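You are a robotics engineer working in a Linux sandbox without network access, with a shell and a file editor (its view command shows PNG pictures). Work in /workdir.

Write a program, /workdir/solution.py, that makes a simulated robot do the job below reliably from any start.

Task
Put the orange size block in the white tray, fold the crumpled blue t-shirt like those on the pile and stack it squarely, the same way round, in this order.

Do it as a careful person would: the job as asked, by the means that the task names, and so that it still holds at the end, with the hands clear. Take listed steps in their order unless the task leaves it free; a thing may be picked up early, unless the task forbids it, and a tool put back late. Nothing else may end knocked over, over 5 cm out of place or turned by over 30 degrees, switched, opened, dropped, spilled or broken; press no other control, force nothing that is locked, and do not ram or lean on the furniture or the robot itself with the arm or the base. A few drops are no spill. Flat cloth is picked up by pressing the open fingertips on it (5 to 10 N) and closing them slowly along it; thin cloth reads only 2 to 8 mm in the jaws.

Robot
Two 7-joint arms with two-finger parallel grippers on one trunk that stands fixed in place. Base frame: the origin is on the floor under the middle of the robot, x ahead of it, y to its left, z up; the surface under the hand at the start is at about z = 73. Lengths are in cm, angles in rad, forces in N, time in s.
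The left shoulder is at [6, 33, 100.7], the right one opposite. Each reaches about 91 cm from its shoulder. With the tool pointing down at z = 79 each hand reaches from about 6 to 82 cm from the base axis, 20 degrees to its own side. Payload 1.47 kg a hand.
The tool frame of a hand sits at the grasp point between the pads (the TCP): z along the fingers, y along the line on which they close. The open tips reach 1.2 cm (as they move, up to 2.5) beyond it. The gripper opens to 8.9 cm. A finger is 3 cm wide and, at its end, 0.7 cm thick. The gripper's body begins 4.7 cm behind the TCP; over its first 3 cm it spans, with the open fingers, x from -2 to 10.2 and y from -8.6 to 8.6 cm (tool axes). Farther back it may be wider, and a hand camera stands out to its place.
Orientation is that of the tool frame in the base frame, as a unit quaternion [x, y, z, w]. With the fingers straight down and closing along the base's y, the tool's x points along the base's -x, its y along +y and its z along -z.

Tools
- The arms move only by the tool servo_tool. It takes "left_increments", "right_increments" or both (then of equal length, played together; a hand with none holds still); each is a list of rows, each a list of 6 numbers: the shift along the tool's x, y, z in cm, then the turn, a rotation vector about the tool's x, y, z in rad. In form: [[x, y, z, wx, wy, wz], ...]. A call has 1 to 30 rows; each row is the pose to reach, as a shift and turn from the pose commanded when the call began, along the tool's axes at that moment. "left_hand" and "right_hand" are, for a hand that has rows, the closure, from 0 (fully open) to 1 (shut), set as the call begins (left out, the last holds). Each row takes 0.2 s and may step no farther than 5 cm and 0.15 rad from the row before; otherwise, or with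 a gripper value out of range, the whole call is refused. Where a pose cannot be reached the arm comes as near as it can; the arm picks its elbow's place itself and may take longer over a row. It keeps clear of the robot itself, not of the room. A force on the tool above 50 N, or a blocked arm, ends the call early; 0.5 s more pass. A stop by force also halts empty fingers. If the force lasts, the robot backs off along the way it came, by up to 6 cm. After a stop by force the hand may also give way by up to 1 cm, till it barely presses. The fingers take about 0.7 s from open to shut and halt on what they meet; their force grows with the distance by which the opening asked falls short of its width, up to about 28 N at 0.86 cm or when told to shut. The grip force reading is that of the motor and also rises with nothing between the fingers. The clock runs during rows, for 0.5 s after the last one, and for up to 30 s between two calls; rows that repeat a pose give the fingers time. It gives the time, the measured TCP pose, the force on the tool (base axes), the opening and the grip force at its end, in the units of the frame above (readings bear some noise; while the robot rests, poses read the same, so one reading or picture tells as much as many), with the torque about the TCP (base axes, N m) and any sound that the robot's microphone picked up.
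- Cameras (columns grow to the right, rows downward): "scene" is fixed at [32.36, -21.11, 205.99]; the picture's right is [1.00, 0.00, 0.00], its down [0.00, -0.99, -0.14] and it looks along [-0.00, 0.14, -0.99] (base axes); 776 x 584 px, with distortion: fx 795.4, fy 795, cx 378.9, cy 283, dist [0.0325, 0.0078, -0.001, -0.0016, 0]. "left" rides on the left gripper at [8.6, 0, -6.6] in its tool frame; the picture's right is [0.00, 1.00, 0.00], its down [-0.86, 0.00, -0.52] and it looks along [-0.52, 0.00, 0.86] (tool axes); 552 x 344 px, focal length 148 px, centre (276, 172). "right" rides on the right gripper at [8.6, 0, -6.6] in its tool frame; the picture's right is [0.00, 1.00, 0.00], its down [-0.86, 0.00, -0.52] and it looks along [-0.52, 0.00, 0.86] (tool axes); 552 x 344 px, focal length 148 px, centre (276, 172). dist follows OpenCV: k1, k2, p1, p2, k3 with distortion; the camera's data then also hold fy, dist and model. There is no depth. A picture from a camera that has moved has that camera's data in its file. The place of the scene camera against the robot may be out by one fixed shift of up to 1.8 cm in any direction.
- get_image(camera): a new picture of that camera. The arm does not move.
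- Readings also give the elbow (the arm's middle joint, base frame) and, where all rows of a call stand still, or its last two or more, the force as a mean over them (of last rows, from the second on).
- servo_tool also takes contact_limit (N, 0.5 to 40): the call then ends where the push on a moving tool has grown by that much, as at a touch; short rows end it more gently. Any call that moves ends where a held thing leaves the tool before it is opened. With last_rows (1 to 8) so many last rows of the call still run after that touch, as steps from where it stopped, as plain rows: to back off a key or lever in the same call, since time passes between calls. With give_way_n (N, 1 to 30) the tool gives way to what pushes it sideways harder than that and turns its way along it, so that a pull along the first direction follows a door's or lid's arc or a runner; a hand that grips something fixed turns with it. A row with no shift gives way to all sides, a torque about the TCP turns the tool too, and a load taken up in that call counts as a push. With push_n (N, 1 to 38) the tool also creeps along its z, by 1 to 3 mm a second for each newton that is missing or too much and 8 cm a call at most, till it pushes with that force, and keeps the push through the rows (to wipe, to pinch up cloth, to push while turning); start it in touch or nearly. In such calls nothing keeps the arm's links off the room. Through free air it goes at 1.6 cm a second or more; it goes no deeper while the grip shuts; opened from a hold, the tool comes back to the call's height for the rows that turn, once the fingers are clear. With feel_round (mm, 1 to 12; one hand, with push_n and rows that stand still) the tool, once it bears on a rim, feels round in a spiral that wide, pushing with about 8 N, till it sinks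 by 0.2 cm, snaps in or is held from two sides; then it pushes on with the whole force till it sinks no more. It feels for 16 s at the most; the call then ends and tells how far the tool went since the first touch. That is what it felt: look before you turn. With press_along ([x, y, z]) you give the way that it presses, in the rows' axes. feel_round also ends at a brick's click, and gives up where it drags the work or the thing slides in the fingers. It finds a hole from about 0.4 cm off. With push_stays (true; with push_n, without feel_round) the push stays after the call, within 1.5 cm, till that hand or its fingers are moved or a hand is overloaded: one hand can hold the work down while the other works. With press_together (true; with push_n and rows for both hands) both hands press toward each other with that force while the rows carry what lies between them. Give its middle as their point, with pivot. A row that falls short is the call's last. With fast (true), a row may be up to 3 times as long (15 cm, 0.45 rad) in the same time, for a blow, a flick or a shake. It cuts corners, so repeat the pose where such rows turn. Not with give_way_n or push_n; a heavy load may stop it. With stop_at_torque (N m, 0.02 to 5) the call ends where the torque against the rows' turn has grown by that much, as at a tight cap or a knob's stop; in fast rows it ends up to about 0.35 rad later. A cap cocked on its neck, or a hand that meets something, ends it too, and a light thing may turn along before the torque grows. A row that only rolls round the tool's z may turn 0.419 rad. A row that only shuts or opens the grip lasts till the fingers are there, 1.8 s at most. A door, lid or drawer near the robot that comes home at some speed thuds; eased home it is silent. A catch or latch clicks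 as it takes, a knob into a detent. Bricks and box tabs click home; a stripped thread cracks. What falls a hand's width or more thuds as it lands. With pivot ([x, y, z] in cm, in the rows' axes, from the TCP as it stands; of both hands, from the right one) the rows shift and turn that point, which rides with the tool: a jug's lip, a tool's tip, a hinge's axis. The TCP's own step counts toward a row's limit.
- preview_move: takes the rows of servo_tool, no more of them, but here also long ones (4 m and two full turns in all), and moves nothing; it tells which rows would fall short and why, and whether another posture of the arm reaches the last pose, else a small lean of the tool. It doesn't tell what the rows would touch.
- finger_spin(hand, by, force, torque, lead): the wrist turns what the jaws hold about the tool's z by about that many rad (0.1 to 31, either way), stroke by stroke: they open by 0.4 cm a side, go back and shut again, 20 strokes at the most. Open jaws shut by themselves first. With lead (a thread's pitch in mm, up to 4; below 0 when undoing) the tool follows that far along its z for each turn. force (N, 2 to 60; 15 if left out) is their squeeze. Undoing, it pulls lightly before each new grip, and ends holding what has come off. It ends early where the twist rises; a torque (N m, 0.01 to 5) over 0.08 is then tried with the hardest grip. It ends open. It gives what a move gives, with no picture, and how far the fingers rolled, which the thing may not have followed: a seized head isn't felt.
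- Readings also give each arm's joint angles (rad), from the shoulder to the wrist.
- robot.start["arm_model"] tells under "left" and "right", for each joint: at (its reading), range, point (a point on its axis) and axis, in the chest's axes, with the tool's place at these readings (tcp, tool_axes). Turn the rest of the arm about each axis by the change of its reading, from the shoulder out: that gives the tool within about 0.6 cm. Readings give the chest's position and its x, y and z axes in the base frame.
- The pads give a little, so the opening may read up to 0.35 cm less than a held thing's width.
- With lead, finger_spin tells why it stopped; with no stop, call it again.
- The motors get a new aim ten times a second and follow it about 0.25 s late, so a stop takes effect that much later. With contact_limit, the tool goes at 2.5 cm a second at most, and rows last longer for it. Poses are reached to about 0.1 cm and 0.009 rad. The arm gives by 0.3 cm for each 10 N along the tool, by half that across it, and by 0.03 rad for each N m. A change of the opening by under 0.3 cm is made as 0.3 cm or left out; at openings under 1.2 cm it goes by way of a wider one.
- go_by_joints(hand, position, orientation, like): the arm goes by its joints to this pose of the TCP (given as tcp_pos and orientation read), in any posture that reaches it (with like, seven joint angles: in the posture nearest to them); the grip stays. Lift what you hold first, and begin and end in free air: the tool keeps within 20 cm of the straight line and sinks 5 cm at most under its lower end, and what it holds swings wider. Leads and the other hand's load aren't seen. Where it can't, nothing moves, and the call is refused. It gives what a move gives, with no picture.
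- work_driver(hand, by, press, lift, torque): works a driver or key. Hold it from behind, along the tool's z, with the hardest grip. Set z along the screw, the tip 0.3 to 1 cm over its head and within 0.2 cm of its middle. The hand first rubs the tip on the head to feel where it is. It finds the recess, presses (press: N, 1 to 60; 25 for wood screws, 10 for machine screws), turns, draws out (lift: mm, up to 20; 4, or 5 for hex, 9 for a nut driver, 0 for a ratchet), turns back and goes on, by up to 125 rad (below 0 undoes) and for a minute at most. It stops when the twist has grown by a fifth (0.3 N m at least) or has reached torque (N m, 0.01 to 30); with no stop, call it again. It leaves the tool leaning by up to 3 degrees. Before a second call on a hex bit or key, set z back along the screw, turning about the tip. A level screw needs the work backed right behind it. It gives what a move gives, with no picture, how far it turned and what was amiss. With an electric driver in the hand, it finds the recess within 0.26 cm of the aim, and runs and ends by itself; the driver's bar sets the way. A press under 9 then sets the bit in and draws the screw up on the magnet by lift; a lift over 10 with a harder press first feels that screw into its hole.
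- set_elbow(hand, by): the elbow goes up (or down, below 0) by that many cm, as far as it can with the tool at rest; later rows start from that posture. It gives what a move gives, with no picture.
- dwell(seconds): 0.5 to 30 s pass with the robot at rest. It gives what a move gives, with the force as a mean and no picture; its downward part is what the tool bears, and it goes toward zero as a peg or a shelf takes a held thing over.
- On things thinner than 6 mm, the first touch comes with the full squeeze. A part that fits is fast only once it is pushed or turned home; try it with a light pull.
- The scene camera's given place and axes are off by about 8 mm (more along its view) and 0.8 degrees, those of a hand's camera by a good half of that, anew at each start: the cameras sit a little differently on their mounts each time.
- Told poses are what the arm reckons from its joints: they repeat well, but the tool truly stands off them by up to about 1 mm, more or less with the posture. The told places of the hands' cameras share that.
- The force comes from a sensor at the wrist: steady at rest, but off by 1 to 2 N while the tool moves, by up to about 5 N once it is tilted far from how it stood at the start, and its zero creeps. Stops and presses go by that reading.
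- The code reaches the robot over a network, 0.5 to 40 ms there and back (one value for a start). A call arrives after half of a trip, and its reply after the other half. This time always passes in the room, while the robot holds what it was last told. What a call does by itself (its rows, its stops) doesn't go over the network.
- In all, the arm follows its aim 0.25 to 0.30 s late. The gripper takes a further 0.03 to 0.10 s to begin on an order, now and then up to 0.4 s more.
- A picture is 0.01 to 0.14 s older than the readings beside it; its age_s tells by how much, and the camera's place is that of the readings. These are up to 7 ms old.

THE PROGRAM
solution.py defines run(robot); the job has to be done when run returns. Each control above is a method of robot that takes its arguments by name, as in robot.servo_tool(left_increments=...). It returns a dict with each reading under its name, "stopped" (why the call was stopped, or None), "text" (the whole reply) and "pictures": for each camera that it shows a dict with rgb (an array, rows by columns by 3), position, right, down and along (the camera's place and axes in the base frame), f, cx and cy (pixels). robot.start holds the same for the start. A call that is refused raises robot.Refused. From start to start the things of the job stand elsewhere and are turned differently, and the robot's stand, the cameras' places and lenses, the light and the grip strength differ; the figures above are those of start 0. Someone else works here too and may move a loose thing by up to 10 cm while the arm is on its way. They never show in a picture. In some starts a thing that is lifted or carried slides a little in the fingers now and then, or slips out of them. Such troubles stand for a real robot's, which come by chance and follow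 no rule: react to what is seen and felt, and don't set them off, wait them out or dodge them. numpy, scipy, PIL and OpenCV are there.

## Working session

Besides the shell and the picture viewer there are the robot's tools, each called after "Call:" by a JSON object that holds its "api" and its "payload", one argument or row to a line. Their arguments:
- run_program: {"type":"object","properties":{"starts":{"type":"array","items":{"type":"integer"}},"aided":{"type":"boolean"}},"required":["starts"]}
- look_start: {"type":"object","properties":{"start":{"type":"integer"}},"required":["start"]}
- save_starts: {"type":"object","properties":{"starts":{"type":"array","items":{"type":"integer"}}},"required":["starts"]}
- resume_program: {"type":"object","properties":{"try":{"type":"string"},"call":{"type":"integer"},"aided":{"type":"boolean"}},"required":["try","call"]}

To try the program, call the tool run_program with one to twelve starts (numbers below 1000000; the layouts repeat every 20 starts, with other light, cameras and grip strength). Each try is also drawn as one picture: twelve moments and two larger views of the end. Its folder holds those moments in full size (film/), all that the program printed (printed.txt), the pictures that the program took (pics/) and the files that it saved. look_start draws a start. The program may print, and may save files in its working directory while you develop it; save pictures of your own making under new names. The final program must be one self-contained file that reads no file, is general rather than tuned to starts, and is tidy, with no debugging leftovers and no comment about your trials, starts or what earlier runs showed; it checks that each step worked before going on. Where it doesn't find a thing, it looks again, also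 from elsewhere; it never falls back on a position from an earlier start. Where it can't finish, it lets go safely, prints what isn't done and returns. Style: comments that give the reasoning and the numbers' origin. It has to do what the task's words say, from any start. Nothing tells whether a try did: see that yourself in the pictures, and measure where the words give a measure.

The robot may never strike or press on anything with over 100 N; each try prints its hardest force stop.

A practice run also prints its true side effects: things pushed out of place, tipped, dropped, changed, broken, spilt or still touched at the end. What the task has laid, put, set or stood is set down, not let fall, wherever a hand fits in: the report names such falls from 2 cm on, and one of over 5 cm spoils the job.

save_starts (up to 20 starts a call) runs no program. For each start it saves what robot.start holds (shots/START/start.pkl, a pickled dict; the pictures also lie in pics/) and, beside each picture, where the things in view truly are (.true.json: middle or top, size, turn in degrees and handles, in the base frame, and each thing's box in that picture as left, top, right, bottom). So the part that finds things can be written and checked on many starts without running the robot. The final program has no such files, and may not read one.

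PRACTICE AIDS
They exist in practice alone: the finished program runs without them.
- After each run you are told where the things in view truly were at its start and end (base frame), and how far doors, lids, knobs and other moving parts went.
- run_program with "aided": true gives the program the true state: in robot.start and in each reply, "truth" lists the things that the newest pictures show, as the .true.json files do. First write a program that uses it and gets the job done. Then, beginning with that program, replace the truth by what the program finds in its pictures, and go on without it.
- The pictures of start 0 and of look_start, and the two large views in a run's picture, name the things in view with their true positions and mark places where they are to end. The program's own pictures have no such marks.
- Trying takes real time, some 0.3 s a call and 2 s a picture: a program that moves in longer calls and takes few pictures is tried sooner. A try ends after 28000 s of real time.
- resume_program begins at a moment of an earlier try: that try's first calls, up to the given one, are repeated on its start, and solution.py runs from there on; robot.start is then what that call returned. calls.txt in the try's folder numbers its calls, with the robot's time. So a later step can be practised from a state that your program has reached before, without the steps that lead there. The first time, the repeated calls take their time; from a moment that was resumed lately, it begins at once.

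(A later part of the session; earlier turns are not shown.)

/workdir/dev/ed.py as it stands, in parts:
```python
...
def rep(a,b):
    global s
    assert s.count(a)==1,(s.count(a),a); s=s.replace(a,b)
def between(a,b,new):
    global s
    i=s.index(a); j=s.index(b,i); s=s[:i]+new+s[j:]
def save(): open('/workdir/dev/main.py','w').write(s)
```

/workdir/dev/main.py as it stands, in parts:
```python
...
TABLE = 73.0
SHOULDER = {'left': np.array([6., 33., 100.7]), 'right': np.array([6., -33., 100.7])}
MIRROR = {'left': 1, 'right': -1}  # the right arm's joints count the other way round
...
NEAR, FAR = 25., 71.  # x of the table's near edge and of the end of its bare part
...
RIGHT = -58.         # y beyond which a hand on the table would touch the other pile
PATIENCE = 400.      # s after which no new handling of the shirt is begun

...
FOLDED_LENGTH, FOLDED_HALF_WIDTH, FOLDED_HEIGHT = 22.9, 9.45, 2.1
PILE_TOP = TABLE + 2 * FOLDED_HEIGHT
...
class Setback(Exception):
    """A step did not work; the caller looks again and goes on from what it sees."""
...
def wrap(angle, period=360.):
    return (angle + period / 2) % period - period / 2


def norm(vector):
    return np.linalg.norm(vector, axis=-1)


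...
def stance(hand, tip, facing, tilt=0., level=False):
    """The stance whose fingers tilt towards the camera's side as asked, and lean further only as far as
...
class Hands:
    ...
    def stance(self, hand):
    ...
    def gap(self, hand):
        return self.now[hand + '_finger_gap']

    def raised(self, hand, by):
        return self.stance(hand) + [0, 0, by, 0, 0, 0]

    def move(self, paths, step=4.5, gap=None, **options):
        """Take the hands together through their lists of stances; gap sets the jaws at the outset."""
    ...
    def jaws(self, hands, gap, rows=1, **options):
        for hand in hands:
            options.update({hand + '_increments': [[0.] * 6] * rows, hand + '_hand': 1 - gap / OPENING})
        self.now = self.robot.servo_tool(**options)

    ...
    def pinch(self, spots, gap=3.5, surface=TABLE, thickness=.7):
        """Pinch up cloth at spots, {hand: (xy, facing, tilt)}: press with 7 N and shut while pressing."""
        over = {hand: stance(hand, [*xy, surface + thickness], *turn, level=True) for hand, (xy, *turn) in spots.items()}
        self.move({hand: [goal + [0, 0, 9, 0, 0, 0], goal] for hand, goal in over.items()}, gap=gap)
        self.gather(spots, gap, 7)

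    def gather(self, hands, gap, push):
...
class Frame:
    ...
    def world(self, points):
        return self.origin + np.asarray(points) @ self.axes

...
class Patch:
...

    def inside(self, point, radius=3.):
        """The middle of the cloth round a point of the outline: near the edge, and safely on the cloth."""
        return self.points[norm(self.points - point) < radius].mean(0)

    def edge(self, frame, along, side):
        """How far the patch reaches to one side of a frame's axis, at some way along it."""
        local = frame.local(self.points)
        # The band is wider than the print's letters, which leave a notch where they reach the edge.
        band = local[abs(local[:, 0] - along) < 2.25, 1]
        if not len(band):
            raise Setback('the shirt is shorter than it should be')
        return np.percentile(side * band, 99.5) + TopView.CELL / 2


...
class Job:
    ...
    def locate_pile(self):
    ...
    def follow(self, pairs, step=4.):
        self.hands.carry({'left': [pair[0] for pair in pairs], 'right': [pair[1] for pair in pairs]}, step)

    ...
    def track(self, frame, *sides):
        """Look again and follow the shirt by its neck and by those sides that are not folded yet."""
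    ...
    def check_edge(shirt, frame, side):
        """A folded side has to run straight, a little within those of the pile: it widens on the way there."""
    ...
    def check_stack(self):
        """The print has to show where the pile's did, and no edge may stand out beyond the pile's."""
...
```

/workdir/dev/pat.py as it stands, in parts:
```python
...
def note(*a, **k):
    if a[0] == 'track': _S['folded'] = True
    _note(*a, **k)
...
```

```bash
cd /workdir/dev; sed -n 820,1300p main.py; echo ------; cat tail.py; echo -----; cat pat.py; echo ----; cat build.sh; cat ed.py
```

```text
        self.hands.jaws(SHOULDER, 3.5)

    @staticmethod
    def check_edge(shirt, frame, side):
        """A folded side has to run straight, a little within those of the pile: it widens on the way there."""
        edge = np.array([shirt.edge(frame, along, side) for along in range(6, 41, 3)])
        note('edge', side, edge)
        # The last of these points goes under the middle of the stack, where a curl does no harm.
        if edge.min() < 4.5 or edge[:-1].max() > FOLDED_HALF_WIDTH + 1.8:
            raise Setback('a side is not folded under')
        return edge

    def fold_sides(self, frame):
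        """Fold both sides under. The first fold also draws the shirt to where both hands reach the second."""
        shirt, frame = self.track(frame, 1, -1)
        goal = Frame([70., min(-18.3, self.beside_pile() - 12)], 180)
        # The strip is made 16.8 wide, since its free ends spread by 2.7 on the way to the pile.
        self.tuck(shirt, frame, goal, (-7.3, -8.1), [(-15.3, 17.5), (-14.5, 17.5), (-9, 9), (-4, 4.5), (-1.5, 2.5), (0, 1.5)])
        shirt, frame = self.track(goal, 1)
        self.check_edge(shirt, frame, -1)
        # Nothing draws the second fold tight, and it comes to lie 1 short of its pinches.
        self.tuck(shirt, frame, frame, (8.7, 9.2), [(-8, 10), (-14.5, 14), (-15, 13.5), (-11, 8.5), (-7, 4.5), (-3, 2.5), (.5, 1.5)])
        return frame

    def stack(self, frame):
        """Lift the strip by the line of its last fold and lay it on the pile, from the collar's end on."""
        self.locate_pile()
        shirt, frame = self.track(frame)
        widths = sum(self.check_edge(shirt, frame, side) for side in (-1, 1))
        if widths[:7].mean() < 14.6:
            raise Setback('the shirt is folded too narrow')
        # Pinched near the edges, the hanging sleeves would swing the side folds open. So the hands
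        # work close together, over the sleeves' weight, and lean apart to make room for each other.
        # The fold comes out round, which adds 1 to the length.
        fold, span, tilt = FOLDED_LENGTH - 1, 9., -13
        middle = (shirt.edge(frame, fold, 1) - shirt.edge(frame, fold, -1)) / 2

        def both(frame, along, across, z):
            return [stance(hand, [*frame.world([along, across - MIRROR[hand] * span / 2]), z],
                           wrap(frame.angle - MIRROR[hand] * 90), tilt) for hand in SHOULDER]

        self.hands.pinch({hand: (spot[:2], spot[3], tilt) for hand, spot in zip(SHOULDER, both(frame, fold, middle, TABLE))},
                         5, thickness=1.5)
        # The doubled body reads 0.4 to 0.5 in the jaws. A side's flap that is not caught with it falls open.
        for opening in (6, 5, 7):
            thin = [hand for hand in SHOULDER if self.hands.gap(hand) < .56]
            if thin:
                note('stack gaps', self.hands.gap('left'), self.hands.gap('right'))
                self.hands.gather(thin, opening, 9.5)
        # Going towards the collar peels that half off the table without dragging the sleeves.
        self.follow([both(frame, fold - 5, middle, TABLE + 13), both(frame, fold - 12, middle, TABLE + 25)], 3)
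        self.on_pile = True
        self.follow([both(self.pile, -1.5, 0, PILE_TOP + 23.5)], 3)
        way = ((-1.5, 20.6), (2, 18.1), (9, 11.9), (15.7, 5.6), (19.5, 2.9), (20.4, 2))
        self.follow([both(self.pile, along, 0, PILE_TOP + height) for along, height in way], 2.5)
        self.hands.jaws(SHOULDER, 3.5)

    def check_stack(self):
        """The print has to show where the pile's did, and no edge may stand out beyond the pile's."""
        view, patch = self.view_pile(PILE_TOP + 1.5)
        along, across = self.pile.local(patch.outline).T
        beyond = max(-along.min(), along.max() - FOLDED_LENGTH, abs(across).max() - FOLDED_HALF_WIDTH)
        # The outermost 4 per cent of a true rectangle are 0.75 wide; what there is more sticks out.
        sideways = self.pile.local(patch.points)[:, 1]
        tip = max((side * across).max() - np.percentile(side * sideways, 96) - .75 for side in (-1, 1))
        chest = TopView(self.hands.look('right'), PILE_TOP + 3).find_print(self.pile)
        note('result', along.min(), along.max(), across.min(), across.max(), tip, chest, view=view, lines=[self.pile.world(FOLDED)])
        # These limits leave 0.4 of the allowed 2.5 and 1.5 for the error of the measurement.
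        if beyond > 2.1 or np.ptp(across) > 2 * FOLDED_HALF_WIDTH + 2.1 or tip > 1.1 \
                or chest is None or abs(chest - (11.9, 0)).max() > 2.1:
            raise Setback('the shirt does not lie squarely on the pile')

    def take_off_pile(self):
        """Draw a shirt that lies badly on the pile back to the table, unless a part of it is there already."""
        try:
            self.survey()
        except Setback:
            self.streak(self.pile.world([FOLDED_LENGTH / 2, 0] + aside(self.random.integers(4))), 0, PILE_TOP + 1.5)
        self.on_pile = False

    def out_of_time(self):
        return self.hands.now['time_s'] > PATIENCE

    def fold_and_stack(self):
        """Returns what went wrong in the last attempt, or None when the shirt is stacked."""
        while True:
            try:
                if self.on_pile:
                    self.take_off_pile()
                if self.pile is None:
                    self.hands.unwind('right')
                    self.locate_pile()
                self.stack(self.fold_sides(self.spread()))
                self.check_stack()
                self.hands.withdraw()
                return None
            except self.hands.setbacks as setback:
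                note('SETBACK', setback)
                self.hands.let_go()
                if self.out_of_time():
                    return setback

    def do(self):
        """Returns what is left undone, if anything."""
        if not self.put_block_in_tray():
            self.hands.let_go()
            return 'the block is not in the tray, and the shirt is not folded'
        setback = self.fold_and_stack()
        return setback and f'the shirt is not neatly stacked: {setback}'


def run(robot):
    left_over = Job(robot).do()
    if left_over:
        print('Not done:', left_over)
------

# ---- dev hooks
import time as _time
_T0 = _time.time(); _N = [0]; _S = {}
def _fmt(a):
    if isinstance(a, (float, np.floating)): return f'{a:.2f}'
    if isinstance(a, np.ndarray): return str(np.round(a, 1).tolist())
    if isinstance(a, (list, tuple)): return '[' + ', '.join(_fmt(x) for x in a) + ']'
    return str(a)
def _log(*a):
    with open('log.txt', 'a') as f: f.write(' '.join(_fmt(x) for x in a) + '\n')
def note(*a, view=None, lines=(), marks=()):
    tag = ''
    if view is not None:
        tag = f'v{_N[0]:02d}'; _N[0] += 1
        im = np.ascontiguousarray(view.rgb[..., ::-1])
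        cv2.imwrite(f'raw_{tag}.png', im[::-1])
        im = cv2.resize(im, None, fx=2, fy=2, interpolation=cv2.INTER_CUBIC)
        for l, c in zip(lines, [(0, 255, 255), (0, 0, 255), (0, 255, 0)]):
            cv2.polylines(im, [np.round(TopView.cell(l) * 2 + .5).astype(np.int32)], False, c, 1, cv2.LINE_AA)
        for m in marks or ():
            cv2.circle(im, tuple(np.round(TopView.cell(m) * 2 + .5).astype(int).tolist()), 4, (255, 0, 255), -1)
        cv2.imwrite(f'{tag}.png', im[::-1])
        t = [t for t in _S.get('truth') or [] if t['name'] == 'blue t-shirt']
        if t: _log('    truth', {k: t[0][k] for k in ('own_corners', 'neck', 'lies_open', 'top_z')})
    _log('##', tag, f"t={_S.get('t', 0):.0f} call={_S.get('n', 0)} real={_time.time() - _T0:.0f}", *a)
class _Spy:
    def __init__(s, robot): s.r = robot; s.start = robot.start; s.Refused = robot.Refused
    def __getattr__(s, name):
        def f(**kw):
            try: r = getattr(s.r, name)(**kw)
            except s.Refused as e:
                _log('  REFUSED', name, e); raise
            _S['n'] = _S.get('n', 0) + 1
            if 'time_s' in r: _S['t'] = r['time_s']
            if name == 'get_image': _S['truth'] = r.get('truth')
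            else:
                hs = [h for h in ('left', 'right') if h + '_increments' in kw or kw.get('hand') == h]
                n = max([len(kw.get(h + '_increments', [])) for h in hs] + [0])
                _log(f"  {_S['n']} {r['time_s']:.1f} {name[:5]} n={n}", *[k for k in kw if k in ('push_n', 'contact_limit')], *[f"{h[0].upper()} {r[h + '_tcp_pos']} F={r[h + '_force']} g={r[h + '_finger_gap']} j={np.round(r[h + '_joint angles'], 1).tolist()}" for h in hs], 'STOP ' + str(r['stopped']) if r['stopped'] else '', 'TEXT ' + r['text'][:300].replace('\n', '|') if 'short' in r['text'] else '')
            return r
        return f
_run = run
def run(robot):
    import traceback
    try: _entry(_Spy(robot))
    except Exception: _log(traceback.format_exc())
    _log('END', f"t={_S.get('t', 0):.0f} real={_time.time() - _T0:.0f}")
_entry = _run
-----
_note = note
def note(*a, **k):
    if a[0] == 'track': _S['folded'] = True
    _note(*a, **k)
Job.out_of_time = lambda self: _S.get('folded') or self.hands.now['time_s'] > 380
_check = Job.check_stack
def check_stack(self):
    try: _check(self)
    except Setback as e: note('SETBACK first', e)
    h = self.hands; h.withdraw()
    def both(along, z): return [stance(hand, [*self.pile.world([along, -MIRROR[hand] * 4.7]), z], wrap(self.pile.angle - MIRROR[hand] * 90), -13) for hand in SHOULDER]
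    for along in (17.5, 9):
        pairs = [both(along, PILE_TOP + z) for z in (9, 2.)]
        h.move({'left': [p[0] for p in pairs], 'right': [p[1] for p in pairs]}, gap=6)
        h.jaws(SHOULDER, 6, rows=4, push_n=7)
        h.move({hand: [h.raised(hand, 7)] for hand in SHOULDER}, 3)
    _check(self)
Job.check_stack = check_stack
----
#!/bin/bash
cd /workdir/dev; cat main.py tail.py $1 > ../solution.py; python3 -m py_compile ../solution.py; date
s=open('/workdir/dev/main.py').read()
def rep(a,b):
    global s
    assert s.count(a)==1,(s.count(a),a); s=s.replace(a,b)
def between(a,b,new):
    global s
    i=s.index(a); j=s.index(b,i); s=s[:i]+new+s[j:]
def save(): open('/workdir/dev/main.py','w').write(s)
```

```bash
cd /workdir/dev; cp main.py main_v6.py; cat > /tmp/e.py <<'EOF'
exec(open('/workdir/dev/ed.py').read())
rep("PATIENCE = 400.      #", "PATIENCE = 1200.     #")
between("    def inside(self, point, radius=3.):", "    def edge(self", '''    def inside(self, point, radius=3.):
        """The middle of the cloth round a point of the outline: near the edge, and safely on the cloth.
        What hangs beyond the table's edge has nothing to be pressed against, so it counts as far away."""
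        distance = norm(self.points - point) + 100 * (self.points[:, 0] < NEAR + 1)
        return self.points[distance < max(radius, distance.min() + 1.5)].mean(0)

''')
rep("(8.7, 9.2), [(-8, 10)", "(8.3, 9.2), [(-8, 10)")
between("    def stack(self, frame):", "    def check_stack(self):", '''    @staticmethod
    def abreast(frame, along, across, z):
        """Stances 9 apart across a frame's axis. The hands lean apart to make room for each other."""
        return [stance(hand, [*frame.world([along, across - MIRROR[hand] * 4.5]), z],
                       wrap(frame.angle - MIRROR[hand] * 90), LEAN_APART) for hand in SHOULDER]

    def stack(self, frame):
        """Lift the strip by the line of its last fold and lay it on the pile, from the collar's end on."""
        self.locate_pile()
        shirt, frame = self.track(frame)
        widths = sum(self.check_edge(shirt, frame, side) for side in (-1, 1))
        if widths[:7].mean() < 14.6:
            raise Setback('the shirt is folded too narrow')
        # The fold comes out round, which adds 0.6 to the length.
        fold = FOLDED_LENGTH - .6
        middle = (shirt.edge(frame, fold, 1) - shirt.edge(frame, fold, -1)) / 2
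        # Pinched near the edges, the hanging sleeves would swing the side folds open. So the hands
        # work close together, over the sleeves' weight.
        spots = zip(SHOULDER, self.abreast(frame, fold, middle, TABLE))
        self.hands.pinch({hand: (spot[:2], spot[3], LEAN_APART) for hand, spot in spots}, 5, thickness=1.5)
        # The doubled body reads 0.4 to 0.5 in the jaws. A side's flap that is not caught with it falls open.
        for opening in (6, 5, 7):
            thin = [hand for hand in SHOULDER if self.hands.gap(hand) < .56]
            if thin:
                note('stack gaps', self.hands.gap('left'), self.hands.gap('right'))
                self.hands.gather(thin, opening, 9.5)
        # Going towards the collar peels that half off the table without dragging the sleeves.
        self.follow([self.abreast(frame, fold - back, middle, TABLE + height) for back, height in ((5, 13), (12, 25))], 3)
        self.on_pile = True
        # The side that was folded last lies on top of the other and spreads 0.8 more, hence the offset.
        way = ((-1.5, 23.9), (-1.5, 21), (2, 18.5), (9.2, 12.1), (16, 5.7), (19.9, 2.9), (20.8, 2))
        path = [self.abreast(self.pile, along, -.4, PILE_TOP + height) for along, height in way]
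        self.follow(path[:1], 3)
        self.follow(path[1:], 2.5)
        self.hands.jaws(SHOULDER, 3.5)

    def pat(self):
        """Press the shirt down with open fingers, where they held it and on the chest."""
        for along in (17.5, 9):
            self.hands.move({hand: [self.hands.raised(hand, 7)] for hand in SHOULDER}, 3)
            above, on = (self.abreast(self.pile, along, 0, PILE_TOP + height) for height in (9, 2))
            self.hands.move(dict(zip(SHOULDER, zip(above, on))), gap=6)
            self.hands.jaws(SHOULDER, 6, rows=4, push_n=7)

''')
rep("                self.check_stack()\n", "                self.pat()\n                self.check_stack()\n")
rep("PATIENCE = 1200.", "LEAN_APART = -13.    # tilt of hands that work side by side\nPATIENCE = 1200.")
save()
EOF
python3 /tmp/e.py; grep -n "LEAN_APART\|PATIENCE" main.py; cat /tmp/m.py | head -80; grep -n "push_n" ../runs/037/*/log.txt 2>/dev/null | head -0; ls /workdir; ls /workdir/*/037 2>/dev/null
```

```text
27:LEAN_APART = -13.    # tilt of hands that work side by side
28:PATIENCE = 1200.     # s after which no new handling of the shirt is begun
851:                       wrap(frame.angle - MIRROR[hand] * 90), LEAN_APART) for hand in SHOULDER]
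866:        self.hands.pinch({hand: (spot[:2], spot[3], LEAN_APART) for hand, spot in spots}, 5, thickness=1.5)
915:        return self.hands.now['time_s'] > PATIENCE
__name__='x'; exec(open('/workdir/dev/mock.py').read())
m=Mock([raw('032_start9',0),raw('032_start9',1),raw('032_start9',3),raw('032_start9',5)]); m.block=False
gi=m.get_image
def g(camera):
    if camera=='right' and m.now['right_tcp_pos'][1]>-10: return dict(pictures={camera:raw('032_start9',4 if m.k<4 else 6)})
    return gi(camera)
m.get_image=g
Job.put_block_in_tray=lambda s:(s.hands.unwind('left'),True)[1]
_S['done']=['streak','stretch']; _S['laid']=Frame([66,-30],180); PATIENCE=250
run(m)
j=Job(m); j.hands.now=m.now; j.pile=Frame([52.8,9.9],-178.); print('quarter'); j.quarter_turn(np.array([66,-15.]),np.array([66,-45.])); j.hands.withdraw(); print('lay'); j.lay_from_hem(np.array([58,-14.5]),np.array([30,-9.5]))
j.hands.move({'left':[stance('left',[40,14,90],90,-13)],'right':[stance('right',[40,5,90],-90,-13)]},gap=0); j.hands.let_go()
j.streak(np.array([40,9.]),0,PILE_TOP+1.5)
os.system("grep -v '^  [0-9]' log.txt")
__pycache__
dev
pics
runs
shots
solution.py
start0
```

```bash
cd /workdir; ls runs | tail -30; grep -l "squarely" runs/*/log.txt | tr '\n' ' '; echo; for f in $(grep -l "squarely" runs/*/log.txt); do echo $f $(grep -A400 "squarely" $f | grep -c "## v.* spread"); done; cat dev/mock.py | head -70
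```

```text
035_start22
035_start23
035_start25
035_start29
035_start30
035_start34
036_start21
036_start24
036_start26
036_start27
036_start28
036_start31
036_start32
036_start33
036_start35
036_start36
036_start38
036_start39
037_start40
037_start42
037_start43
037_start45
037_start46
037_start47
037_start49
037_start50
037_start54
037_start55
037_start57
037_start59
runs/033_start14/log.txt runs/033_start4/log.txt runs/035_start11/log.txt runs/035_start15/log.txt runs/035_start16/log.txt runs/036_start21/log.txt runs/036_start24/log.txt runs/036_start26/log.txt runs/036_start27/log.txt runs/036_start31/log.txt runs/036_start33/log.txt runs/037_start40/log.txt runs/037_start54/log.txt 
runs/033_start14/log.txt 0
runs/033_start4/log.txt 8
runs/035_start11/log.txt 8
runs/035_start15/log.txt 8
runs/035_start16/log.txt 9
runs/036_start21/log.txt 0
runs/036_start24/log.txt 0
runs/036_start26/log.txt 0
runs/036_start27/log.txt 0
runs/036_start31/log.txt 0
runs/036_start33/log.txt 0
runs/037_start40/log.txt 0
runs/037_start54/log.txt 0
import pickle,sys,os,copy
os.makedirs('/tmp/mock',exist_ok=True); os.chdir('/tmp/mock'); os.system('rm -f /tmp/mock/*')
exec(open('/workdir/dev/main.py').read()); exec(open('/workdir/dev/tail.py').read())
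sys.path.insert(0,'/workdir/dev'); from kin import Arm as KArm
def old(f,flip=False,base='/workdir/runs/009_start1/o1.png'):
    im=cv2.imread('/workdir/runs/'+f)[...,::-1].copy()
    if flip:
        a=im[140:340,30:228].copy(); im[140:340,30:228]=a[::-1,::-1]
    return dict(rgb=im,position=[55,-27.5,10073.],right=[1,0,0],down=[0,-1,0],along=[0,0,-1],f=40000,cx=160.5,cy=230.5)
def raw(d,k):
    return dict(rgb=cv2.imread(f'/workdir/runs/{d}/raw_v{k:02d}.png')[::-1,:,::-1].copy(),position=[52.5,-20,100073.],right=[1,0,0],down=[0,1,0],along=[0,0,-1],f=400000,cx=170.5,cy=220.5)
class Mock:
    class Refused(Exception): pass
    def __init__(s,seq):
        s.start=pickle.load(open('/workdir/shots/1/start.pkl','rb')); s.now=dict(s.start); s.seq=seq; s.k=0
        s.arm={h:KArm(s.start,h) for h in SHOULDER}; s.block=True; s.t=0
    def put(s,h,p,R,q0=None):
        q0=np.array(s.now[h+'_joint angles']) if q0 is None else q0
        q,e,e2=s.arm[h].ik(p,R,q0,None,25)
        if e>.7 or e2>.03: print('IK short',s.t,h,p.round(1),round(e,1),round(e2,2),q.round(2))
        cam=p+R@[10.2,0,-4.7]
        if cam[2]<74: print('camera low',s.t,h,cam)
        s.now[h+'_tcp_pos']=p.tolist(); s.now[h+'_orientation']=Rotation.from_matrix(R).as_quat().tolist(); s.now[h+'_joint angles']=q.tolist()
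    def servo_tool(s,**kw):
        s.now=dict(s.now); n=0; rel=False
        for h in SHOULDER:
            if h+'_increments' in kw:
                rows=np.array(kw[h+'_increments']); n=len(rows); assert 1<=n<=30
                prev=np.zeros(6)
                p=np.array(s.now[h+'_tcp_pos']); R=Rotation.from_quat(s.now[h+'_orientation']).as_matrix()
                for r in rows:
                    assert norm(r[:3]-prev[:3])<=5,(norm(r[:3]-prev[:3]),h)
                    assert (Rotation.from_rotvec(prev[3:]).inv()*Rotation.from_rotvec(r[3:])).magnitude()<=.15
                    prev=r; s.put(h,p+R@r[:3],R@Rotation.from_rotvec(r[3:]).as_matrix())
                if h+'_hand' in kw:
                    g=(1-kw[h+'_hand'])*8.9; assert 0<=kw[h+'_hand']<=1
                    if g>1 and s.now[h+'_finger_gap']==.3: rel=True
                    s.now[h+'_finger_gap']=max(g,3.4 if s.block else .3)
        s.k+=rel; s.t+=n*.2+.5; s.now['time_s']=round(s.t,1); s.now['stopped']=None
        return s.now
    def go_by_joints(s,hand,position,orientation,like):
        s.now=dict(s.now); s.put(hand,np.array(position),Rotation.from_quat(orientation).as_matrix(),np.array(like)); s.block=False; return s.now
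    def get_image(s,camera):
        if camera=='left' or s.now['right_tcp_pos'][1]>-10: p=s.start['pictures']['left']
        else: p=s.seq[min(s.k,len(s.seq)-1)]
        return dict(pictures={camera:p})
if __name__=='__main__':
    seq=[raw(*a) for a in [('015_start9',1),('019_start9',5),('019_start9',6),('019_start9',7),('019_start9',1),('019_start9',2),('019_start9',3)]]+[old('009_start1/o1.png',1)]+[old('009_start1/o2.png',1),old('009_start1/o2.png',1),old('012_start1/o1.png',1),old('012_start1/o1.png',1),old('012_start1/o2.png',1),old('014_start1/o1.png',1)]
    n=[0]
    def bit(self,p): n[0]+=1; return n[0]>1
    Job.block_in_tray=bit
    run(Mock(seq)); os.system("grep -v '^  [0-9]' log.txt")
```

```bash
cd /workdir/dev; cat > /tmp/e.py <<'EOF'
exec(open('/workdir/dev/ed.py').read())
rep("                self.pat()\n", "                with suppress(Setback):\n                    self.pat()\n")
save()
EOF
python3 /tmp/e.py; python3 /tmp/m.py 2>&1 | tail -40; for d in 033_start4 035_start11 035_start15 035_start16; do echo == $d; grep "^##" ../runs/$d/log.txt | grep -A14 squarely | cut -c1-130; done; ./build.sh
```

```text
## v00 t=2 call=5 real=0 pile [52.8, 10.0] -177.93 0.58 [11.9, -0.1]
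## v01 t=5 call=7 real=1 spread lay_from_hem pose True ends 48.1 area 1125
##  t=27 call=18 real=2 flat? 0.20 0.26 -0.01 -1.90 [69.2, -29.2] -178.91 178.79 21.47 -19.14
## v02 t=27 call=18 real=2 spread flat pose True ends 49.0 area 1391
## v03 t=27 call=19 real=2 track [69.2, -29.2] -178.26 0.20
## v04 t=47 call=29 real=3 track [70.2, -16.8] -179.43 0.19
##  t=47 call=29 real=3 edge -1 [8.5, 8.3, 7.8, 7.6, 7.6, 7.6, 7.4, 7.4, 7.2, 7.3, 7.3, 7.2]
## v05 t=71 call=41 real=4 pile [52.8, 10.0] -177.93 0.58 [11.9, -0.1]
## v06 t=73 call=43 real=4 track [69.7, -18.9] 177.30 0.25
##  t=73 call=43 real=4 edge -1 [7.8, 7.6, 7.8, 7.9, 7.9, 8.0, 7.8, 7.8, 7.8, 7.9, 7.9, 7.9]
##  t=73 call=43 real=4 edge 1 [7.4, 7.4, 7.4, 7.1, 7.0, 7.2, 7.2, 7.2, 7.2, 7.1, 7.1, 7.1]
##  t=82 call=49 real=4 stack gaps 0.30 0.30
##  t=88 call=54 real=4 stack gaps 0.30 0.30
##  t=93 call=59 real=5 stack gaps 0.30 0.30
## v07 t=121 call=78 real=6 result 0.75 23.80 -8.66 9.54 0.73 [11.5, -0.2]
END t=123 real=6
quarter
lay
== 033_start4
##  t=300 call=128 real=2721 SETBACK the shirt does not lie squarely on the pile
## v15 t=336 call=149 real=2952 spread streak hem 3.34 ends 25.3 area 376
## v16 t=360 call=158 real=3111 spread streak hem 2.52 ends 29.8 area 367
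## v17 t=377 call=167 real=3223 spread stretch hem 1.70 ends 46.2 area 642
## v18 t=400 call=176 real=3373 spread stretch hem 1.41 ends 51.4 area 801
## v19 t=423 call=186 real=3520 spread lay_from_hem hem 0.53 ends 46.4 area 961
##  t=448 call=195 real=3661 flat? 0.18 0.39 0.82 -4.80 [67.8, -25.5] -172.59 179.44 21.04 -21.52
## v20 t=448 call=195 real=3661 spread stretch hem 0.39 ends 52.1 area 1400
## v21 t=469 call=203 real=3773 spread lay_from_hem hem 0.30 ends 51.7 area 1322
##  t=496 call=212 real=3976 flat? 0.18 0.35 -1.04 -0.85 [69.5, -29.1] -179.10 179.92 20.99 -21.07
## v22 t=496 call=212 real=3976 spread flat hem 0.35 ends 51.9 area 1478
## v23 t=496 call=213 real=3977 track [69.4, -29.1] -179.10 0.37
## v24 t=517 call=221 real=4154 track [70.0, -16.5] -179.77 0.18
##  t=517 call=221 real=4154 edge -1 [10.1, 10.1, 9.8, 9.4, 9.2, 9.2, 8.9, 8.9, 8.7, 8.7, 8.5, 8.7]
## v25 t=542 call=230 real=4343 pile [52.0, 8.9] -179.74 0.49 [11.9, -0.0]
--
##  t=576 call=244 real=4688 SETBACK the shirt does not lie squarely on the pile
== 035_start11
##  t=225 call=95 real=2718 SETBACK the shirt does not lie squarely on the pile
## v12 t=260 call=116 real=3128 spread streak hem 3.99 ends 23.8 area 328
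## v13 t=283 call=125 real=3406 spread stretch hem 1.01 ends 43.4 area 455
##  t=287 call=126 real=3417 SETBACK stopped in row 15 (right hand): the force on the tool passed its limit at 50 N (the readings 
## v14 t=293 call=131 real=3437 spread streak hem 1.02 ends 43.4 area 456
## v15 t=316 call=140 real=3656 spread stretch hem 1.12 ends 46.5 area 536
## v16 t=339 call=149 real=3857 spread stretch hem 0.00 ends 47.1 area 566
## v17 t=362 call=157 real=4167 spread stretch hem 0.00 ends 46.7 area 862
## v18 t=390 call=166 real=4479 spread streak hem 1.72 ends 43.8 area 594
## v19 t=408 call=174 real=4615 spread stretch hem 1.15 ends 47.8 area 552
##  t=408 call=174 real=4615 SETBACK the shirt would not lie flat
== 035_start15
##  t=218 call=96 real=2590 SETBACK the shirt does not lie squarely on the pile
## v12 t=250 call=117 real=2933 spread streak hem 3.74 ends 25.5 area 336
## v13 t=275 call=127 real=3200 spread streak hem 1.09 ends 41.4 area 542
## v14 t=296 call=136 real=3404 spread stretch hem 1.11 ends 40.6 area 429
##  t=307 call=140 real=3531 SETBACK the right hand holds no cloth
## v15 t=314 call=145 real=3572 spread streak hem 1.16 ends 39.8 area 432
## v16 t=339 call=154 real=3819 spread streak hem 1.00 ends 36.9 area 464
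## v17 t=361 call=163 real=4112 spread streak hem 0.77 ends 35.9 area 413
## v18 t=384 call=172 real=4428 spread stretch hem 1.68 ends 39.8 area 547
## v19 t=409 call=181 real=4677 spread stretch hem 0.76 ends 42.8 area 568
##  t=409 call=181 real=4677 SETBACK the shirt would not lie flat
== 035_start16
##  t=213 call=87 real=2359 SETBACK the shirt does not lie squarely on the pile
## v11 t=245 call=108 real=2661 spread streak hem 3.09 ends 25.9 area 332
##  t=254 call=113 real=2776 SETBACK stopped in row 12 (right hand): the held thing left the tool; the commanded pose is now the m
## v12 t=260 call=118 real=2801 spread streak hem 4.88 ends 22.0 area 260
## v13 t=278 call=127 real=3005 spread streak hem 1.30 ends 39.7 area 394
## v14 t=300 call=136 real=3271 spread streak hem 0.80 ends 34.4 area 483
## v15 t=322 call=145 real=3490 spread stretch hem 1.43 ends 46.7 area 541
## v16 t=346 call=154 real=3749 spread stretch hem 0.00 ends 49.8 area 660
## v17 t=369 call=163 real=3925 spread stretch hem 1.47 ends 49.4 area 851
## v18 t=394 call=172 real=4259 spread lay_from_hem hem 0.30 ends 50.1 area 1035
##  t=421 call=181 real=4553 flat? 0.22 0.43 -0.51 -0.36 [68.9, -31.0] 178.85 178.28 19.50 -20.83
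## v19 t=421 call=181 real=4553 spread flat hem 0.43 ends 50.7 area 1397
## v20 t=421 call=182 real=4554 track [68.9, -31.1] 178.66 0.41
## v21 t=444 call=189 real=4718 track [70.2, -17.0] 178.18 0.29
##  t=444 call=189 real=4718 edge -1 [8.9, 9.3, 9.5, 9.4, 9.3, 9.2, 8.9, 8.8, 8.7, 8.4, 8.0, 7.7]
--
##  t=505 call=212 real=5127 SETBACK the shirt does not lie squarely on the pile
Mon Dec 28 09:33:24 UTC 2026
```

Call:
{"api": "run_program", "payload": {
  "starts": [100,101,102,103,104,105,106,107,108,109,110,111],
  "aided": false
}}

```text
start 100: the program ran to its end; ended at 329 s after 142 calls; force stops 0; side effects: none; picture: runs/038_start100/film.png
truly, at the start (base frame, cm): orange size block middle [35.3, 10.0, 78.6], turned -87.0 degrees; team tee tray top [60.3, 10.2, 73.4], turned -90.0 degrees; blue t-shirt middle [48.0, -34.2, 76.2], its own corners (two of the hem, then the upper outer ends) [[47.1, -38.5, 73.1], [45.2, -33.6, 73.2], [46.8, -22.9, 73.1], [53.5, -38.0, 73.1]], the middle of its top edge [48.3, -30.7, 77.3], 20% lying open; folded blue t-shirt middle [39.9, 10.4, 76.1], turned -90.0 degrees; folded blue t-shirt middle [39.8, 9.5, 74.0], turned -93.0 degrees; white tray middle [60.3, 10.2, 74.1], turned -90.0 degrees
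truly, at the end (base frame, cm): orange size block middle [60.0, 10.1, 74.8], turned -88.0 degrees; team tee tray top [60.3, 10.2, 73.4], turned -90.0 degrees; blue t-shirt middle [38.1, 11.3, 78.5], its own corners (two of the hem, then the upper outer ends) [[45.5, 17.6, 77.8], [44.3, 6.3, 77.9], [45.3, 8.1, 77.3], [44.7, 12.4, 77.3]], the middle of its top edge [50.5, 11.5, 77.3], 30% lying open; folded blue t-shirt middle [39.9, 10.4, 76.1], turned -90.0 degrees; folded blue t-shirt middle [39.8, 9.5, 74.0], turned -93.0 degrees; white tray middle [60.3, 10.2, 74.1], turned -90.0 degrees

start 101: the program ran to its end; ended at 247 s after 108 calls; force stops 0; side effects: none; picture: runs/038_start101/film.png
truly, at the start (base frame, cm): orange size block middle [34.5, 7.4, 78.6], turned -88.0 degrees; team tee tray top [60.3, 10.2, 73.4], turned -90.0 degrees; blue t-shirt middle [47.5, -31.4, 76.2], its own corners (two of the hem, then the upper outer ends) [[48.5, -27.1, 73.1], [50.4, -32.0, 73.2], [48.7, -42.7, 73.1], [42.1, -27.6, 73.1]], the middle of its top edge [47.3, -34.9, 77.3], 19% lying open; folded blue t-shirt middle [39.1, 7.7, 76.1], turned -91.0 degrees; folded blue t-shirt middle [39.0, 6.7, 74.0], turned -94.0 degrees; white tray middle [60.3, 10.2, 74.1], turned -90.0 degrees
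truly, at the end (base frame, cm): orange size block middle [60.0, 10.2, 74.8], turned -88.0 degrees; team tee tray top [60.3, 10.2, 73.4], turned -90.0 degrees; blue t-shirt middle [37.6, 8.0, 78.6], its own corners (two of the hem, then the upper outer ends) [[45.2, 12.8, 78.4], [46.5, 3.0, 77.6], [43.1, 8.7, 77.7], [42.8, 12.4, 78.2]], the middle of its top edge [48.6, 7.4, 77.7], 27% lying open; folded blue t-shirt middle [39.1, 7.7, 76.1], turned -91.0 degrees; folded blue t-shirt middle [39.0, 6.7, 74.0], turned -94.0 degrees; white tray middle [60.3, 10.2, 74.1], turned -90.0 degrees

start 102: the program ran to its end; ended at 317 s after 131 calls; force stops 0; side effects: none; picture: runs/038_start102/film.png
truly, at the start (base frame, cm): orange size block middle [35.0, 6.7, 78.6], turned -81.0 degrees; team tee tray top [60.3, 10.2, 73.4], turned -90.0 degrees; blue t-shirt middle [48.0, -34.2, 76.2], its own corners (two of the hem, then the upper outer ends) [[47.1, -38.5, 73.1], [45.2, -33.6, 73.2], [46.8, -22.9, 73.1], [53.5, -38.0, 73.1]], the middle of its top edge [48.3, -30.7, 77.3], 20% lying open; folded blue t-shirt middle [39.5, 7.6, 76.1], turned -84.0 degrees; folded blue t-shirt middle [39.7, 7.2, 74.0], turned -86.0 degrees; white tray middle [60.3, 10.2, 74.1], turned -90.0 degrees
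truly, at the end (base frame, cm): orange size block middle [61.0, 9.9, 74.8], turned -88.0 degrees; team tee tray top [60.3, 10.2, 73.4], turned -90.0 degrees; blue t-shirt middle [37.8, 7.9, 78.5], its own corners (two of the hem, then the upper outer ends) [[44.2, 14.4, 77.7], [44.3, 3.6, 77.7], [43.8, 6.6, 77.3], [42.9, 10.5, 77.6]], the middle of its top edge [50.3, 8.8, 77.9], 31% lying open; folded blue t-shirt middle [39.5, 7.6, 76.1], turned -84.0 degrees; folded blue t-shirt middle [39.7, 7.2, 74.0], turned -86.0 degrees; white tray middle [60.3, 10.2, 74.1], turned -90.0 degrees

start 103: the program ran to its end; ended at 368 s after 147 calls; force stops 0; side effects: none; picture: runs/038_start103/film.png
truly, at the start (base frame, cm): orange size block middle [34.9, 8.4, 78.6], turned -90.0 degrees; team tee tray top [60.3, 10.2, 73.4], turned -90.0 degrees; blue t-shirt middle [47.7, -33.7, 76.2], its own corners (two of the hem, then the upper outer ends) [[56.2, -32.3, 73.2], [48.5, -34.2, 73.1], [42.9, -23.9, 73.1], [53.4, -41.1, 73.1]], the middle of its top edge [38.7, -31.0, 73.2], 20% lying open; folded blue t-shirt middle [39.5, 8.6, 76.1], turned -93.0 degrees; folded blue t-shirt middle [39.3, 7.5, 74.0], turned -95.0 degrees; white tray middle [60.3, 10.2, 74.1], turned -90.0 degrees
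truly, at the end (base frame, cm): orange size block middle [59.8, 10.5, 74.8], turned -88.0 degrees; team tee tray top [60.3, 10.2, 73.4], turned -90.0 degrees; blue t-shirt middle [38.1, 9.1, 78.4], its own corners (two of the hem, then the upper outer ends) [[46.9, 15.5, 77.6], [45.2, 3.3, 77.9], [45.4, 8.6, 77.4], [42.2, 12.3, 77.6]], the middle of its top edge [49.7, 8.7, 77.3], 30% lying open; folded blue t-shirt middle [39.5, 8.6, 76.1], turned -93.0 degrees; folded blue t-shirt middle [39.3, 7.5, 74.0], turned -95.0 degrees; white tray middle [60.3, 10.2, 74.1], turned -90.0 degrees

start 104: the program ran to its end; ended at 257 s after 110 calls; force stops 0; side effects: none; picture: runs/038_start104/film.png
truly, at the start (base frame, cm): orange size block middle [35.4, 9.0, 78.6], turned -88.0 degrees; team tee tray top [60.3, 10.2, 73.4], turned -90.0 degrees; blue t-shirt middle [47.5, -31.4, 76.2], its own corners (two of the hem, then the upper outer ends) [[48.5, -27.1, 73.1], [50.4, -32.0, 73.2], [48.7, -42.7, 73.1], [42.1, -27.6, 73.1]], the middle of its top edge [47.3, -34.9, 77.3], 19% lying open; folded blue t-shirt middle [40.0, 9.3, 76.1], turned -91.0 degrees; folded blue t-shirt middle [39.9, 8.4, 74.0], turned -93.0 degrees; white tray middle [60.3, 10.2, 74.1], turned -90.0 degrees
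truly, at the end (base frame, cm): orange size block middle [60.1, 11.3, 74.8], turned -92.0 degrees; team tee tray top [60.3, 10.2, 73.4], turned -90.0 degrees; blue t-shirt middle [39.0, 10.3, 78.8], its own corners (two of the hem, then the upper outer ends) [[46.0, 13.5, 78.3], [45.1, 5.4, 77.3], [45.2, 5.9, 77.6], [45.2, 9.5, 78.2]], the middle of its top edge [50.5, 10.5, 77.7], 26% lying open; folded blue t-shirt middle [40.0, 9.3, 76.1], turned -91.0 degrees; folded blue t-shirt middle [39.9, 8.4, 74.0], turned -93.0 degrees; white tray middle [60.3, 10.2, 74.1], turned -90.0 degrees

start 105: the program ran to its end; ended at 239 s after 103 calls; force stops 0; side effects: none; picture: runs/038_start105/film.png
truly, at the start (base frame, cm): orange size block middle [35.5, 7.0, 78.6], turned -90.0 degrees; team tee tray top [60.3, 10.2, 73.4], turned -90.0 degrees; blue t-shirt middle [48.0, -34.2, 76.2], its own corners (two of the hem, then the upper outer ends) [[47.1, -38.5, 73.1], [45.2, -33.6, 73.2], [46.8, -22.9, 73.1], [53.5, -38.0, 73.1]], the middle of its top edge [48.3, -30.7, 77.3], 20% lying open; folded blue t-shirt middle [40.1, 7.1, 76.1], turned -93.0 degrees; folded blue t-shirt middle [39.9, 6.0, 74.0], turned -96.0 degrees; white tray middle [60.3, 10.2, 74.1], turned -90.0 degrees
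truly, at the end (base frame, cm): orange size block middle [60.7, 10.4, 74.8], turned -88.0 degrees; team tee tray top [60.3, 10.2, 73.4], turned -90.0 degrees; blue t-shirt middle [38.9, 7.3, 78.6], its own corners (two of the hem, then the upper outer ends) [[48.8, 11.8, 77.6], [46.6, 3.4, 77.8], [43.5, 3.6, 79.1], [41.8, 3.9, 78.3]], the middle of its top edge [49.9, 6.8, 77.7], 27% lying open; folded blue t-shirt middle [40.1, 7.1, 76.1], turned -93.0 degrees; folded blue t-shirt middle [39.9, 6.0, 74.0], turned -96.0 degrees; white tray middle [60.3, 10.2, 74.1], turned -90.0 degrees

start 106: the program ran to its end; ended at 570 s after 221 calls; force stops 0; side effects: none; picture: runs/038_start106/film.png
truly, at the start (base frame, cm): orange size block middle [34.6, 7.4, 78.6], turned -85.0 degrees; team tee tray top [60.3, 10.2, 73.4], turned -90.0 degrees; blue t-shirt middle [47.7, -33.7, 76.2], its own corners (two of the hem, then the upper outer ends) [[56.2, -32.3, 73.2], [48.5, -34.2, 73.1], [42.9, -23.9, 73.1], [53.4, -41.1, 73.1]], the middle of its top edge [38.7, -31.0, 73.2], 20% lying open; folded blue t-shirt middle [39.2, 8.0, 76.1], turned -88.0 degrees; folded blue t-shirt middle [39.2, 7.2, 74.0], turned -91.0 degrees; white tray middle [60.3, 10.2, 74.1], turned -90.0 degrees
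truly, at the end (base frame, cm): orange size block middle [60.8, 10.3, 74.8], turned -88.0 degrees; team tee tray top [60.3, 10.2, 73.4], turned -90.0 degrees; blue t-shirt middle [37.3, 8.7, 78.8], its own corners (two of the hem, then the upper outer ends) [[45.8, 13.4, 77.4], [42.9, 4.2, 78.1], [42.3, 8.0, 77.8], [41.5, 9.5, 78.5]], the middle of its top edge [48.8, 9.4, 77.3], 26% lying open; folded blue t-shirt middle [39.2, 8.0, 76.1], turned -88.0 degrees; folded blue t-shirt middle [39.2, 7.2, 74.0], turned -91.0 degrees; white tray middle [60.3, 10.2, 74.1], turned -90.0 degrees

start 107: the program ran to its end; ended at 651 s after 262 calls; force stops 0; side effects: none; picture: runs/038_start107/film.png
truly, at the start (base frame, cm): orange size block middle [35.6, 9.5, 78.6], turned -90.0 degrees; team tee tray top [60.3, 10.2, 73.4], turned -90.0 degrees; blue t-shirt middle [47.5, -31.4, 76.2], its own corners (two of the hem, then the upper outer ends) [[48.5, -27.1, 73.1], [50.4, -32.0, 73.2], [48.7, -42.7, 73.1], [42.1, -27.6, 73.1]], the middle of its top edge [47.3, -34.9, 77.3], 19% lying open; folded blue t-shirt middle [40.2, 9.7, 76.1], turned -92.0 degrees; folded blue t-shirt middle [40.1, 8.6, 74.0], turned -95.0 degrees; white tray middle [60.3, 10.2, 74.1], turned -90.0 degrees; green shorts middle [81.9, -21.3, 76.5], its own corners (two of the hem, then the upper outer ends) [[77.1, -20.0, 73.1], [77.7, -31.9, 73.1], [88.7, -32.9, 73.5], [90.9, -18.1, 73.2]], the middle of its top edge [84.1, -28.8, 73.1], 17% lying open
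truly, at the end (base frame, cm): orange size block middle [60.0, 10.5, 74.8], turned -92.0 degrees; team tee tray top [60.3, 10.2, 73.4], turned -90.0 degrees; blue t-shirt middle [39.0, 10.7, 78.6], its own corners (two of the hem, then the upper outer ends) [[47.2, 17.6, 77.3], [45.4, 6.3, 77.8], [44.6, 9.3, 77.4], [44.4, 10.6, 77.3]], the middle of its top edge [50.6, 10.6, 77.3], 28% lying open; folded blue t-shirt middle [40.2, 9.7, 76.1], turned -92.0 degrees; folded blue t-shirt middle [40.1, 8.6, 74.0], turned -95.0 degrees; white tray middle [60.3, 10.2, 74.1], turned -90.0 degrees

start 108: the program ran to its end; ended at 240 s after 104 calls; force stops 0; side effects: none; picture: runs/038_start108/film.png
truly, at the start (base frame, cm): orange size block middle [35.9, 5.5, 78.6], turned -83.0 degrees; team tee tray top [60.3, 10.2, 73.4], turned -90.0 degrees; blue t-shirt middle [48.0, -34.2, 76.2], its own corners (two of the hem, then the upper outer ends) [[47.1, -38.5, 73.1], [45.2, -33.6, 73.2], [46.8, -22.9, 73.1], [53.5, -38.0, 73.1]], the middle of its top edge [48.3, -30.7, 77.3], 20% lying open; folded blue t-shirt middle [40.5, 6.3, 76.1], turned -85.0 degrees; folded blue t-shirt middle [40.7, 5.7, 74.0], turned -88.0 degrees; white tray middle [60.3, 10.2, 74.1], turned -90.0 degrees
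truly, at the end (base frame, cm): orange size block middle [59.3, 10.9, 74.8], turned -88.0 degrees; team tee tray top [60.1, 10.2, 73.4], turned -90.0 degrees; blue t-shirt middle [38.6, 6.5, 78.6], its own corners (two of the hem, then the upper outer ends) [[48.8, 10.8, 77.7], [47.0, 0.7, 77.9], [44.3, 8.6, 78.5], [43.3, 7.7, 77.8]], the middle of its top edge [49.7, 8.6, 77.5], 28% lying open; folded blue t-shirt middle [40.4, 6.3, 76.1], turned -85.0 degrees; folded blue t-shirt middle [40.7, 5.7, 74.0], turned -88.0 degrees; white tray middle [60.1, 10.2, 74.1], turned -90.0 degrees

start 109: the program ran to its end; ended at 292 s after 123 calls; force stops 0; side effects: none; picture: runs/038_start109/film.png
truly, at the start (base frame, cm): orange size block middle [35.9, 9.2, 78.6], turned -85.0 degrees; team tee tray top [60.3, 10.2, 73.4], turned -90.0 degrees; blue t-shirt middle [47.7, -33.7, 76.2], its own corners (two of the hem, then the upper outer ends) [[56.2, -32.3, 73.2], [48.5, -34.2, 73.1], [42.9, -23.9, 73.1], [53.4, -41.1, 73.1]], the middle of its top edge [38.7, -31.0, 73.2], 20% lying open; folded blue t-shirt middle [40.6, 9.8, 76.1], turned -88.0 degrees; folded blue t-shirt middle [40.5, 9.0, 74.0], turned -90.0 degrees; white tray middle [60.3, 10.2, 74.1], turned -90.0 degrees; green shorts middle [81.9, -21.3, 76.5], its own corners (two of the hem, then the upper outer ends) [[77.1, -20.0, 73.1], [77.7, -31.9, 73.1], [88.7, -32.9, 73.5], [90.9, -18.1, 73.2]], the middle of its top edge [84.1, -28.8, 73.1], 17% lying open; notepad middle [42.3, -72.8, 77.1], turned -95.0 degrees
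truly, at the end (base frame, cm): orange size block middle [60.0, 10.9, 74.8], turned -88.0 degrees; team tee tray top [60.3, 10.2, 73.4], turned -90.0 degrees; blue t-shirt middle [39.2, 9.6, 78.8], its own corners (two of the hem, then the upper outer ends) [[50.8, 16.5, 78.0], [45.2, 6.2, 77.7], [43.9, 2.8, 78.6], [43.2, 10.4, 78.3]], the middle of its top edge [49.6, 10.6, 77.3], 25% lying open; folded blue t-shirt middle [40.6, 9.8, 76.1], turned -88.0 degrees; folded blue t-shirt middle [40.5, 9.0, 74.0], turned -90.0 degrees; white tray middle [60.3, 10.2, 74.1], turned -90.0 degrees

start 110: the program ran to its end; ended at 260 s after 111 calls; force stops 0; side effects: none; picture: runs/038_start110/film.png
truly, at the start (base frame, cm): orange size block middle [35.1, 8.7, 78.6], turned -84.0 degrees; team tee tray top [60.3, 10.2, 73.4], turned -90.0 degrees; blue t-shirt middle [47.5, -31.4, 76.2], its own corners (two of the hem, then the upper outer ends) [[48.5, -27.1, 73.1], [50.4, -32.0, 73.2], [48.7, -42.7, 73.1], [42.1, -27.6, 73.1]], the middle of its top edge [47.3, -34.9, 77.3], 19% lying open; folded blue t-shirt middle [39.7, 9.3, 76.1], turned -87.0 degrees; folded blue t-shirt middle [39.8, 8.6, 74.0], turned -90.0 degrees; white tray middle [60.3, 10.2, 74.1], turned -90.0 degrees
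truly, at the end (base frame, cm): orange size block middle [60.3, 10.3, 74.8], turned -88.0 degrees; team tee tray top [60.3, 10.2, 73.4], turned -90.0 degrees; blue t-shirt middle [38.1, 9.9, 78.5], its own corners (two of the hem, then the upper outer ends) [[46.3, 15.7, 77.3], [43.4, 3.8, 78.0], [44.4, 5.7, 77.3], [41.5, 9.3, 78.5]], the middle of its top edge [50.4, 11.1, 77.3], 29% lying open; folded blue t-shirt middle [39.7, 9.3, 76.1], turned -87.0 degrees; folded blue t-shirt middle [39.8, 8.6, 74.0], turned -90.0 degrees; white tray middle [60.3, 10.2, 74.1], turned -90.0 degrees

start 111: the program ran to its end; ended at 311 s after 132 calls; force stops 0; side effects: none; picture: runs/038_start111/film.png
truly, at the start (base frame, cm): orange size block middle [35.4, 9.0, 78.6], turned -89.0 degrees; team tee tray top [60.3, 10.2, 73.4], turned -90.0 degrees; blue t-shirt middle [48.1, -34.2, 76.2], its own corners (two of the hem, then the upper outer ends) [[47.1, -38.5, 73.1], [45.2, -33.6, 73.2], [46.9, -22.9, 73.1], [53.5, -38.0, 73.1]], the middle of its top edge [48.3, -30.7, 77.3], 20% lying open; folded blue t-shirt middle [40.0, 9.2, 76.1], turned -92.0 degrees; folded blue t-shirt middle [39.9, 8.1, 74.0], turned -95.0 degrees; white tray middle [60.3, 10.2, 74.1], turned -90.0 degrees; notepad middle [42.3, -72.8, 77.1], turned -95.0 degrees
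truly, at the end (base frame, cm): orange size block middle [60.7, 10.0, 74.8], turned -92.0 degrees; team tee tray top [60.3, 10.2, 73.4], turned -90.0 degrees; blue t-shirt middle [37.9, 9.6, 78.7], its own corners (two of the hem, then the upper outer ends) [[44.4, 12.9, 78.6], [44.1, 6.5, 78.0], [44.0, 9.2, 77.3], [41.0, 10.6, 77.7]], the middle of its top edge [50.1, 9.4, 77.3], 28% lying open; folded blue t-shirt middle [40.0, 9.2, 76.1], turned -92.0 degrees; folded blue t-shirt middle [39.9, 8.1, 74.0], turned -95.0 degrees; white tray middle [60.3, 10.2, 74.1], turned -90.0 degrees
```

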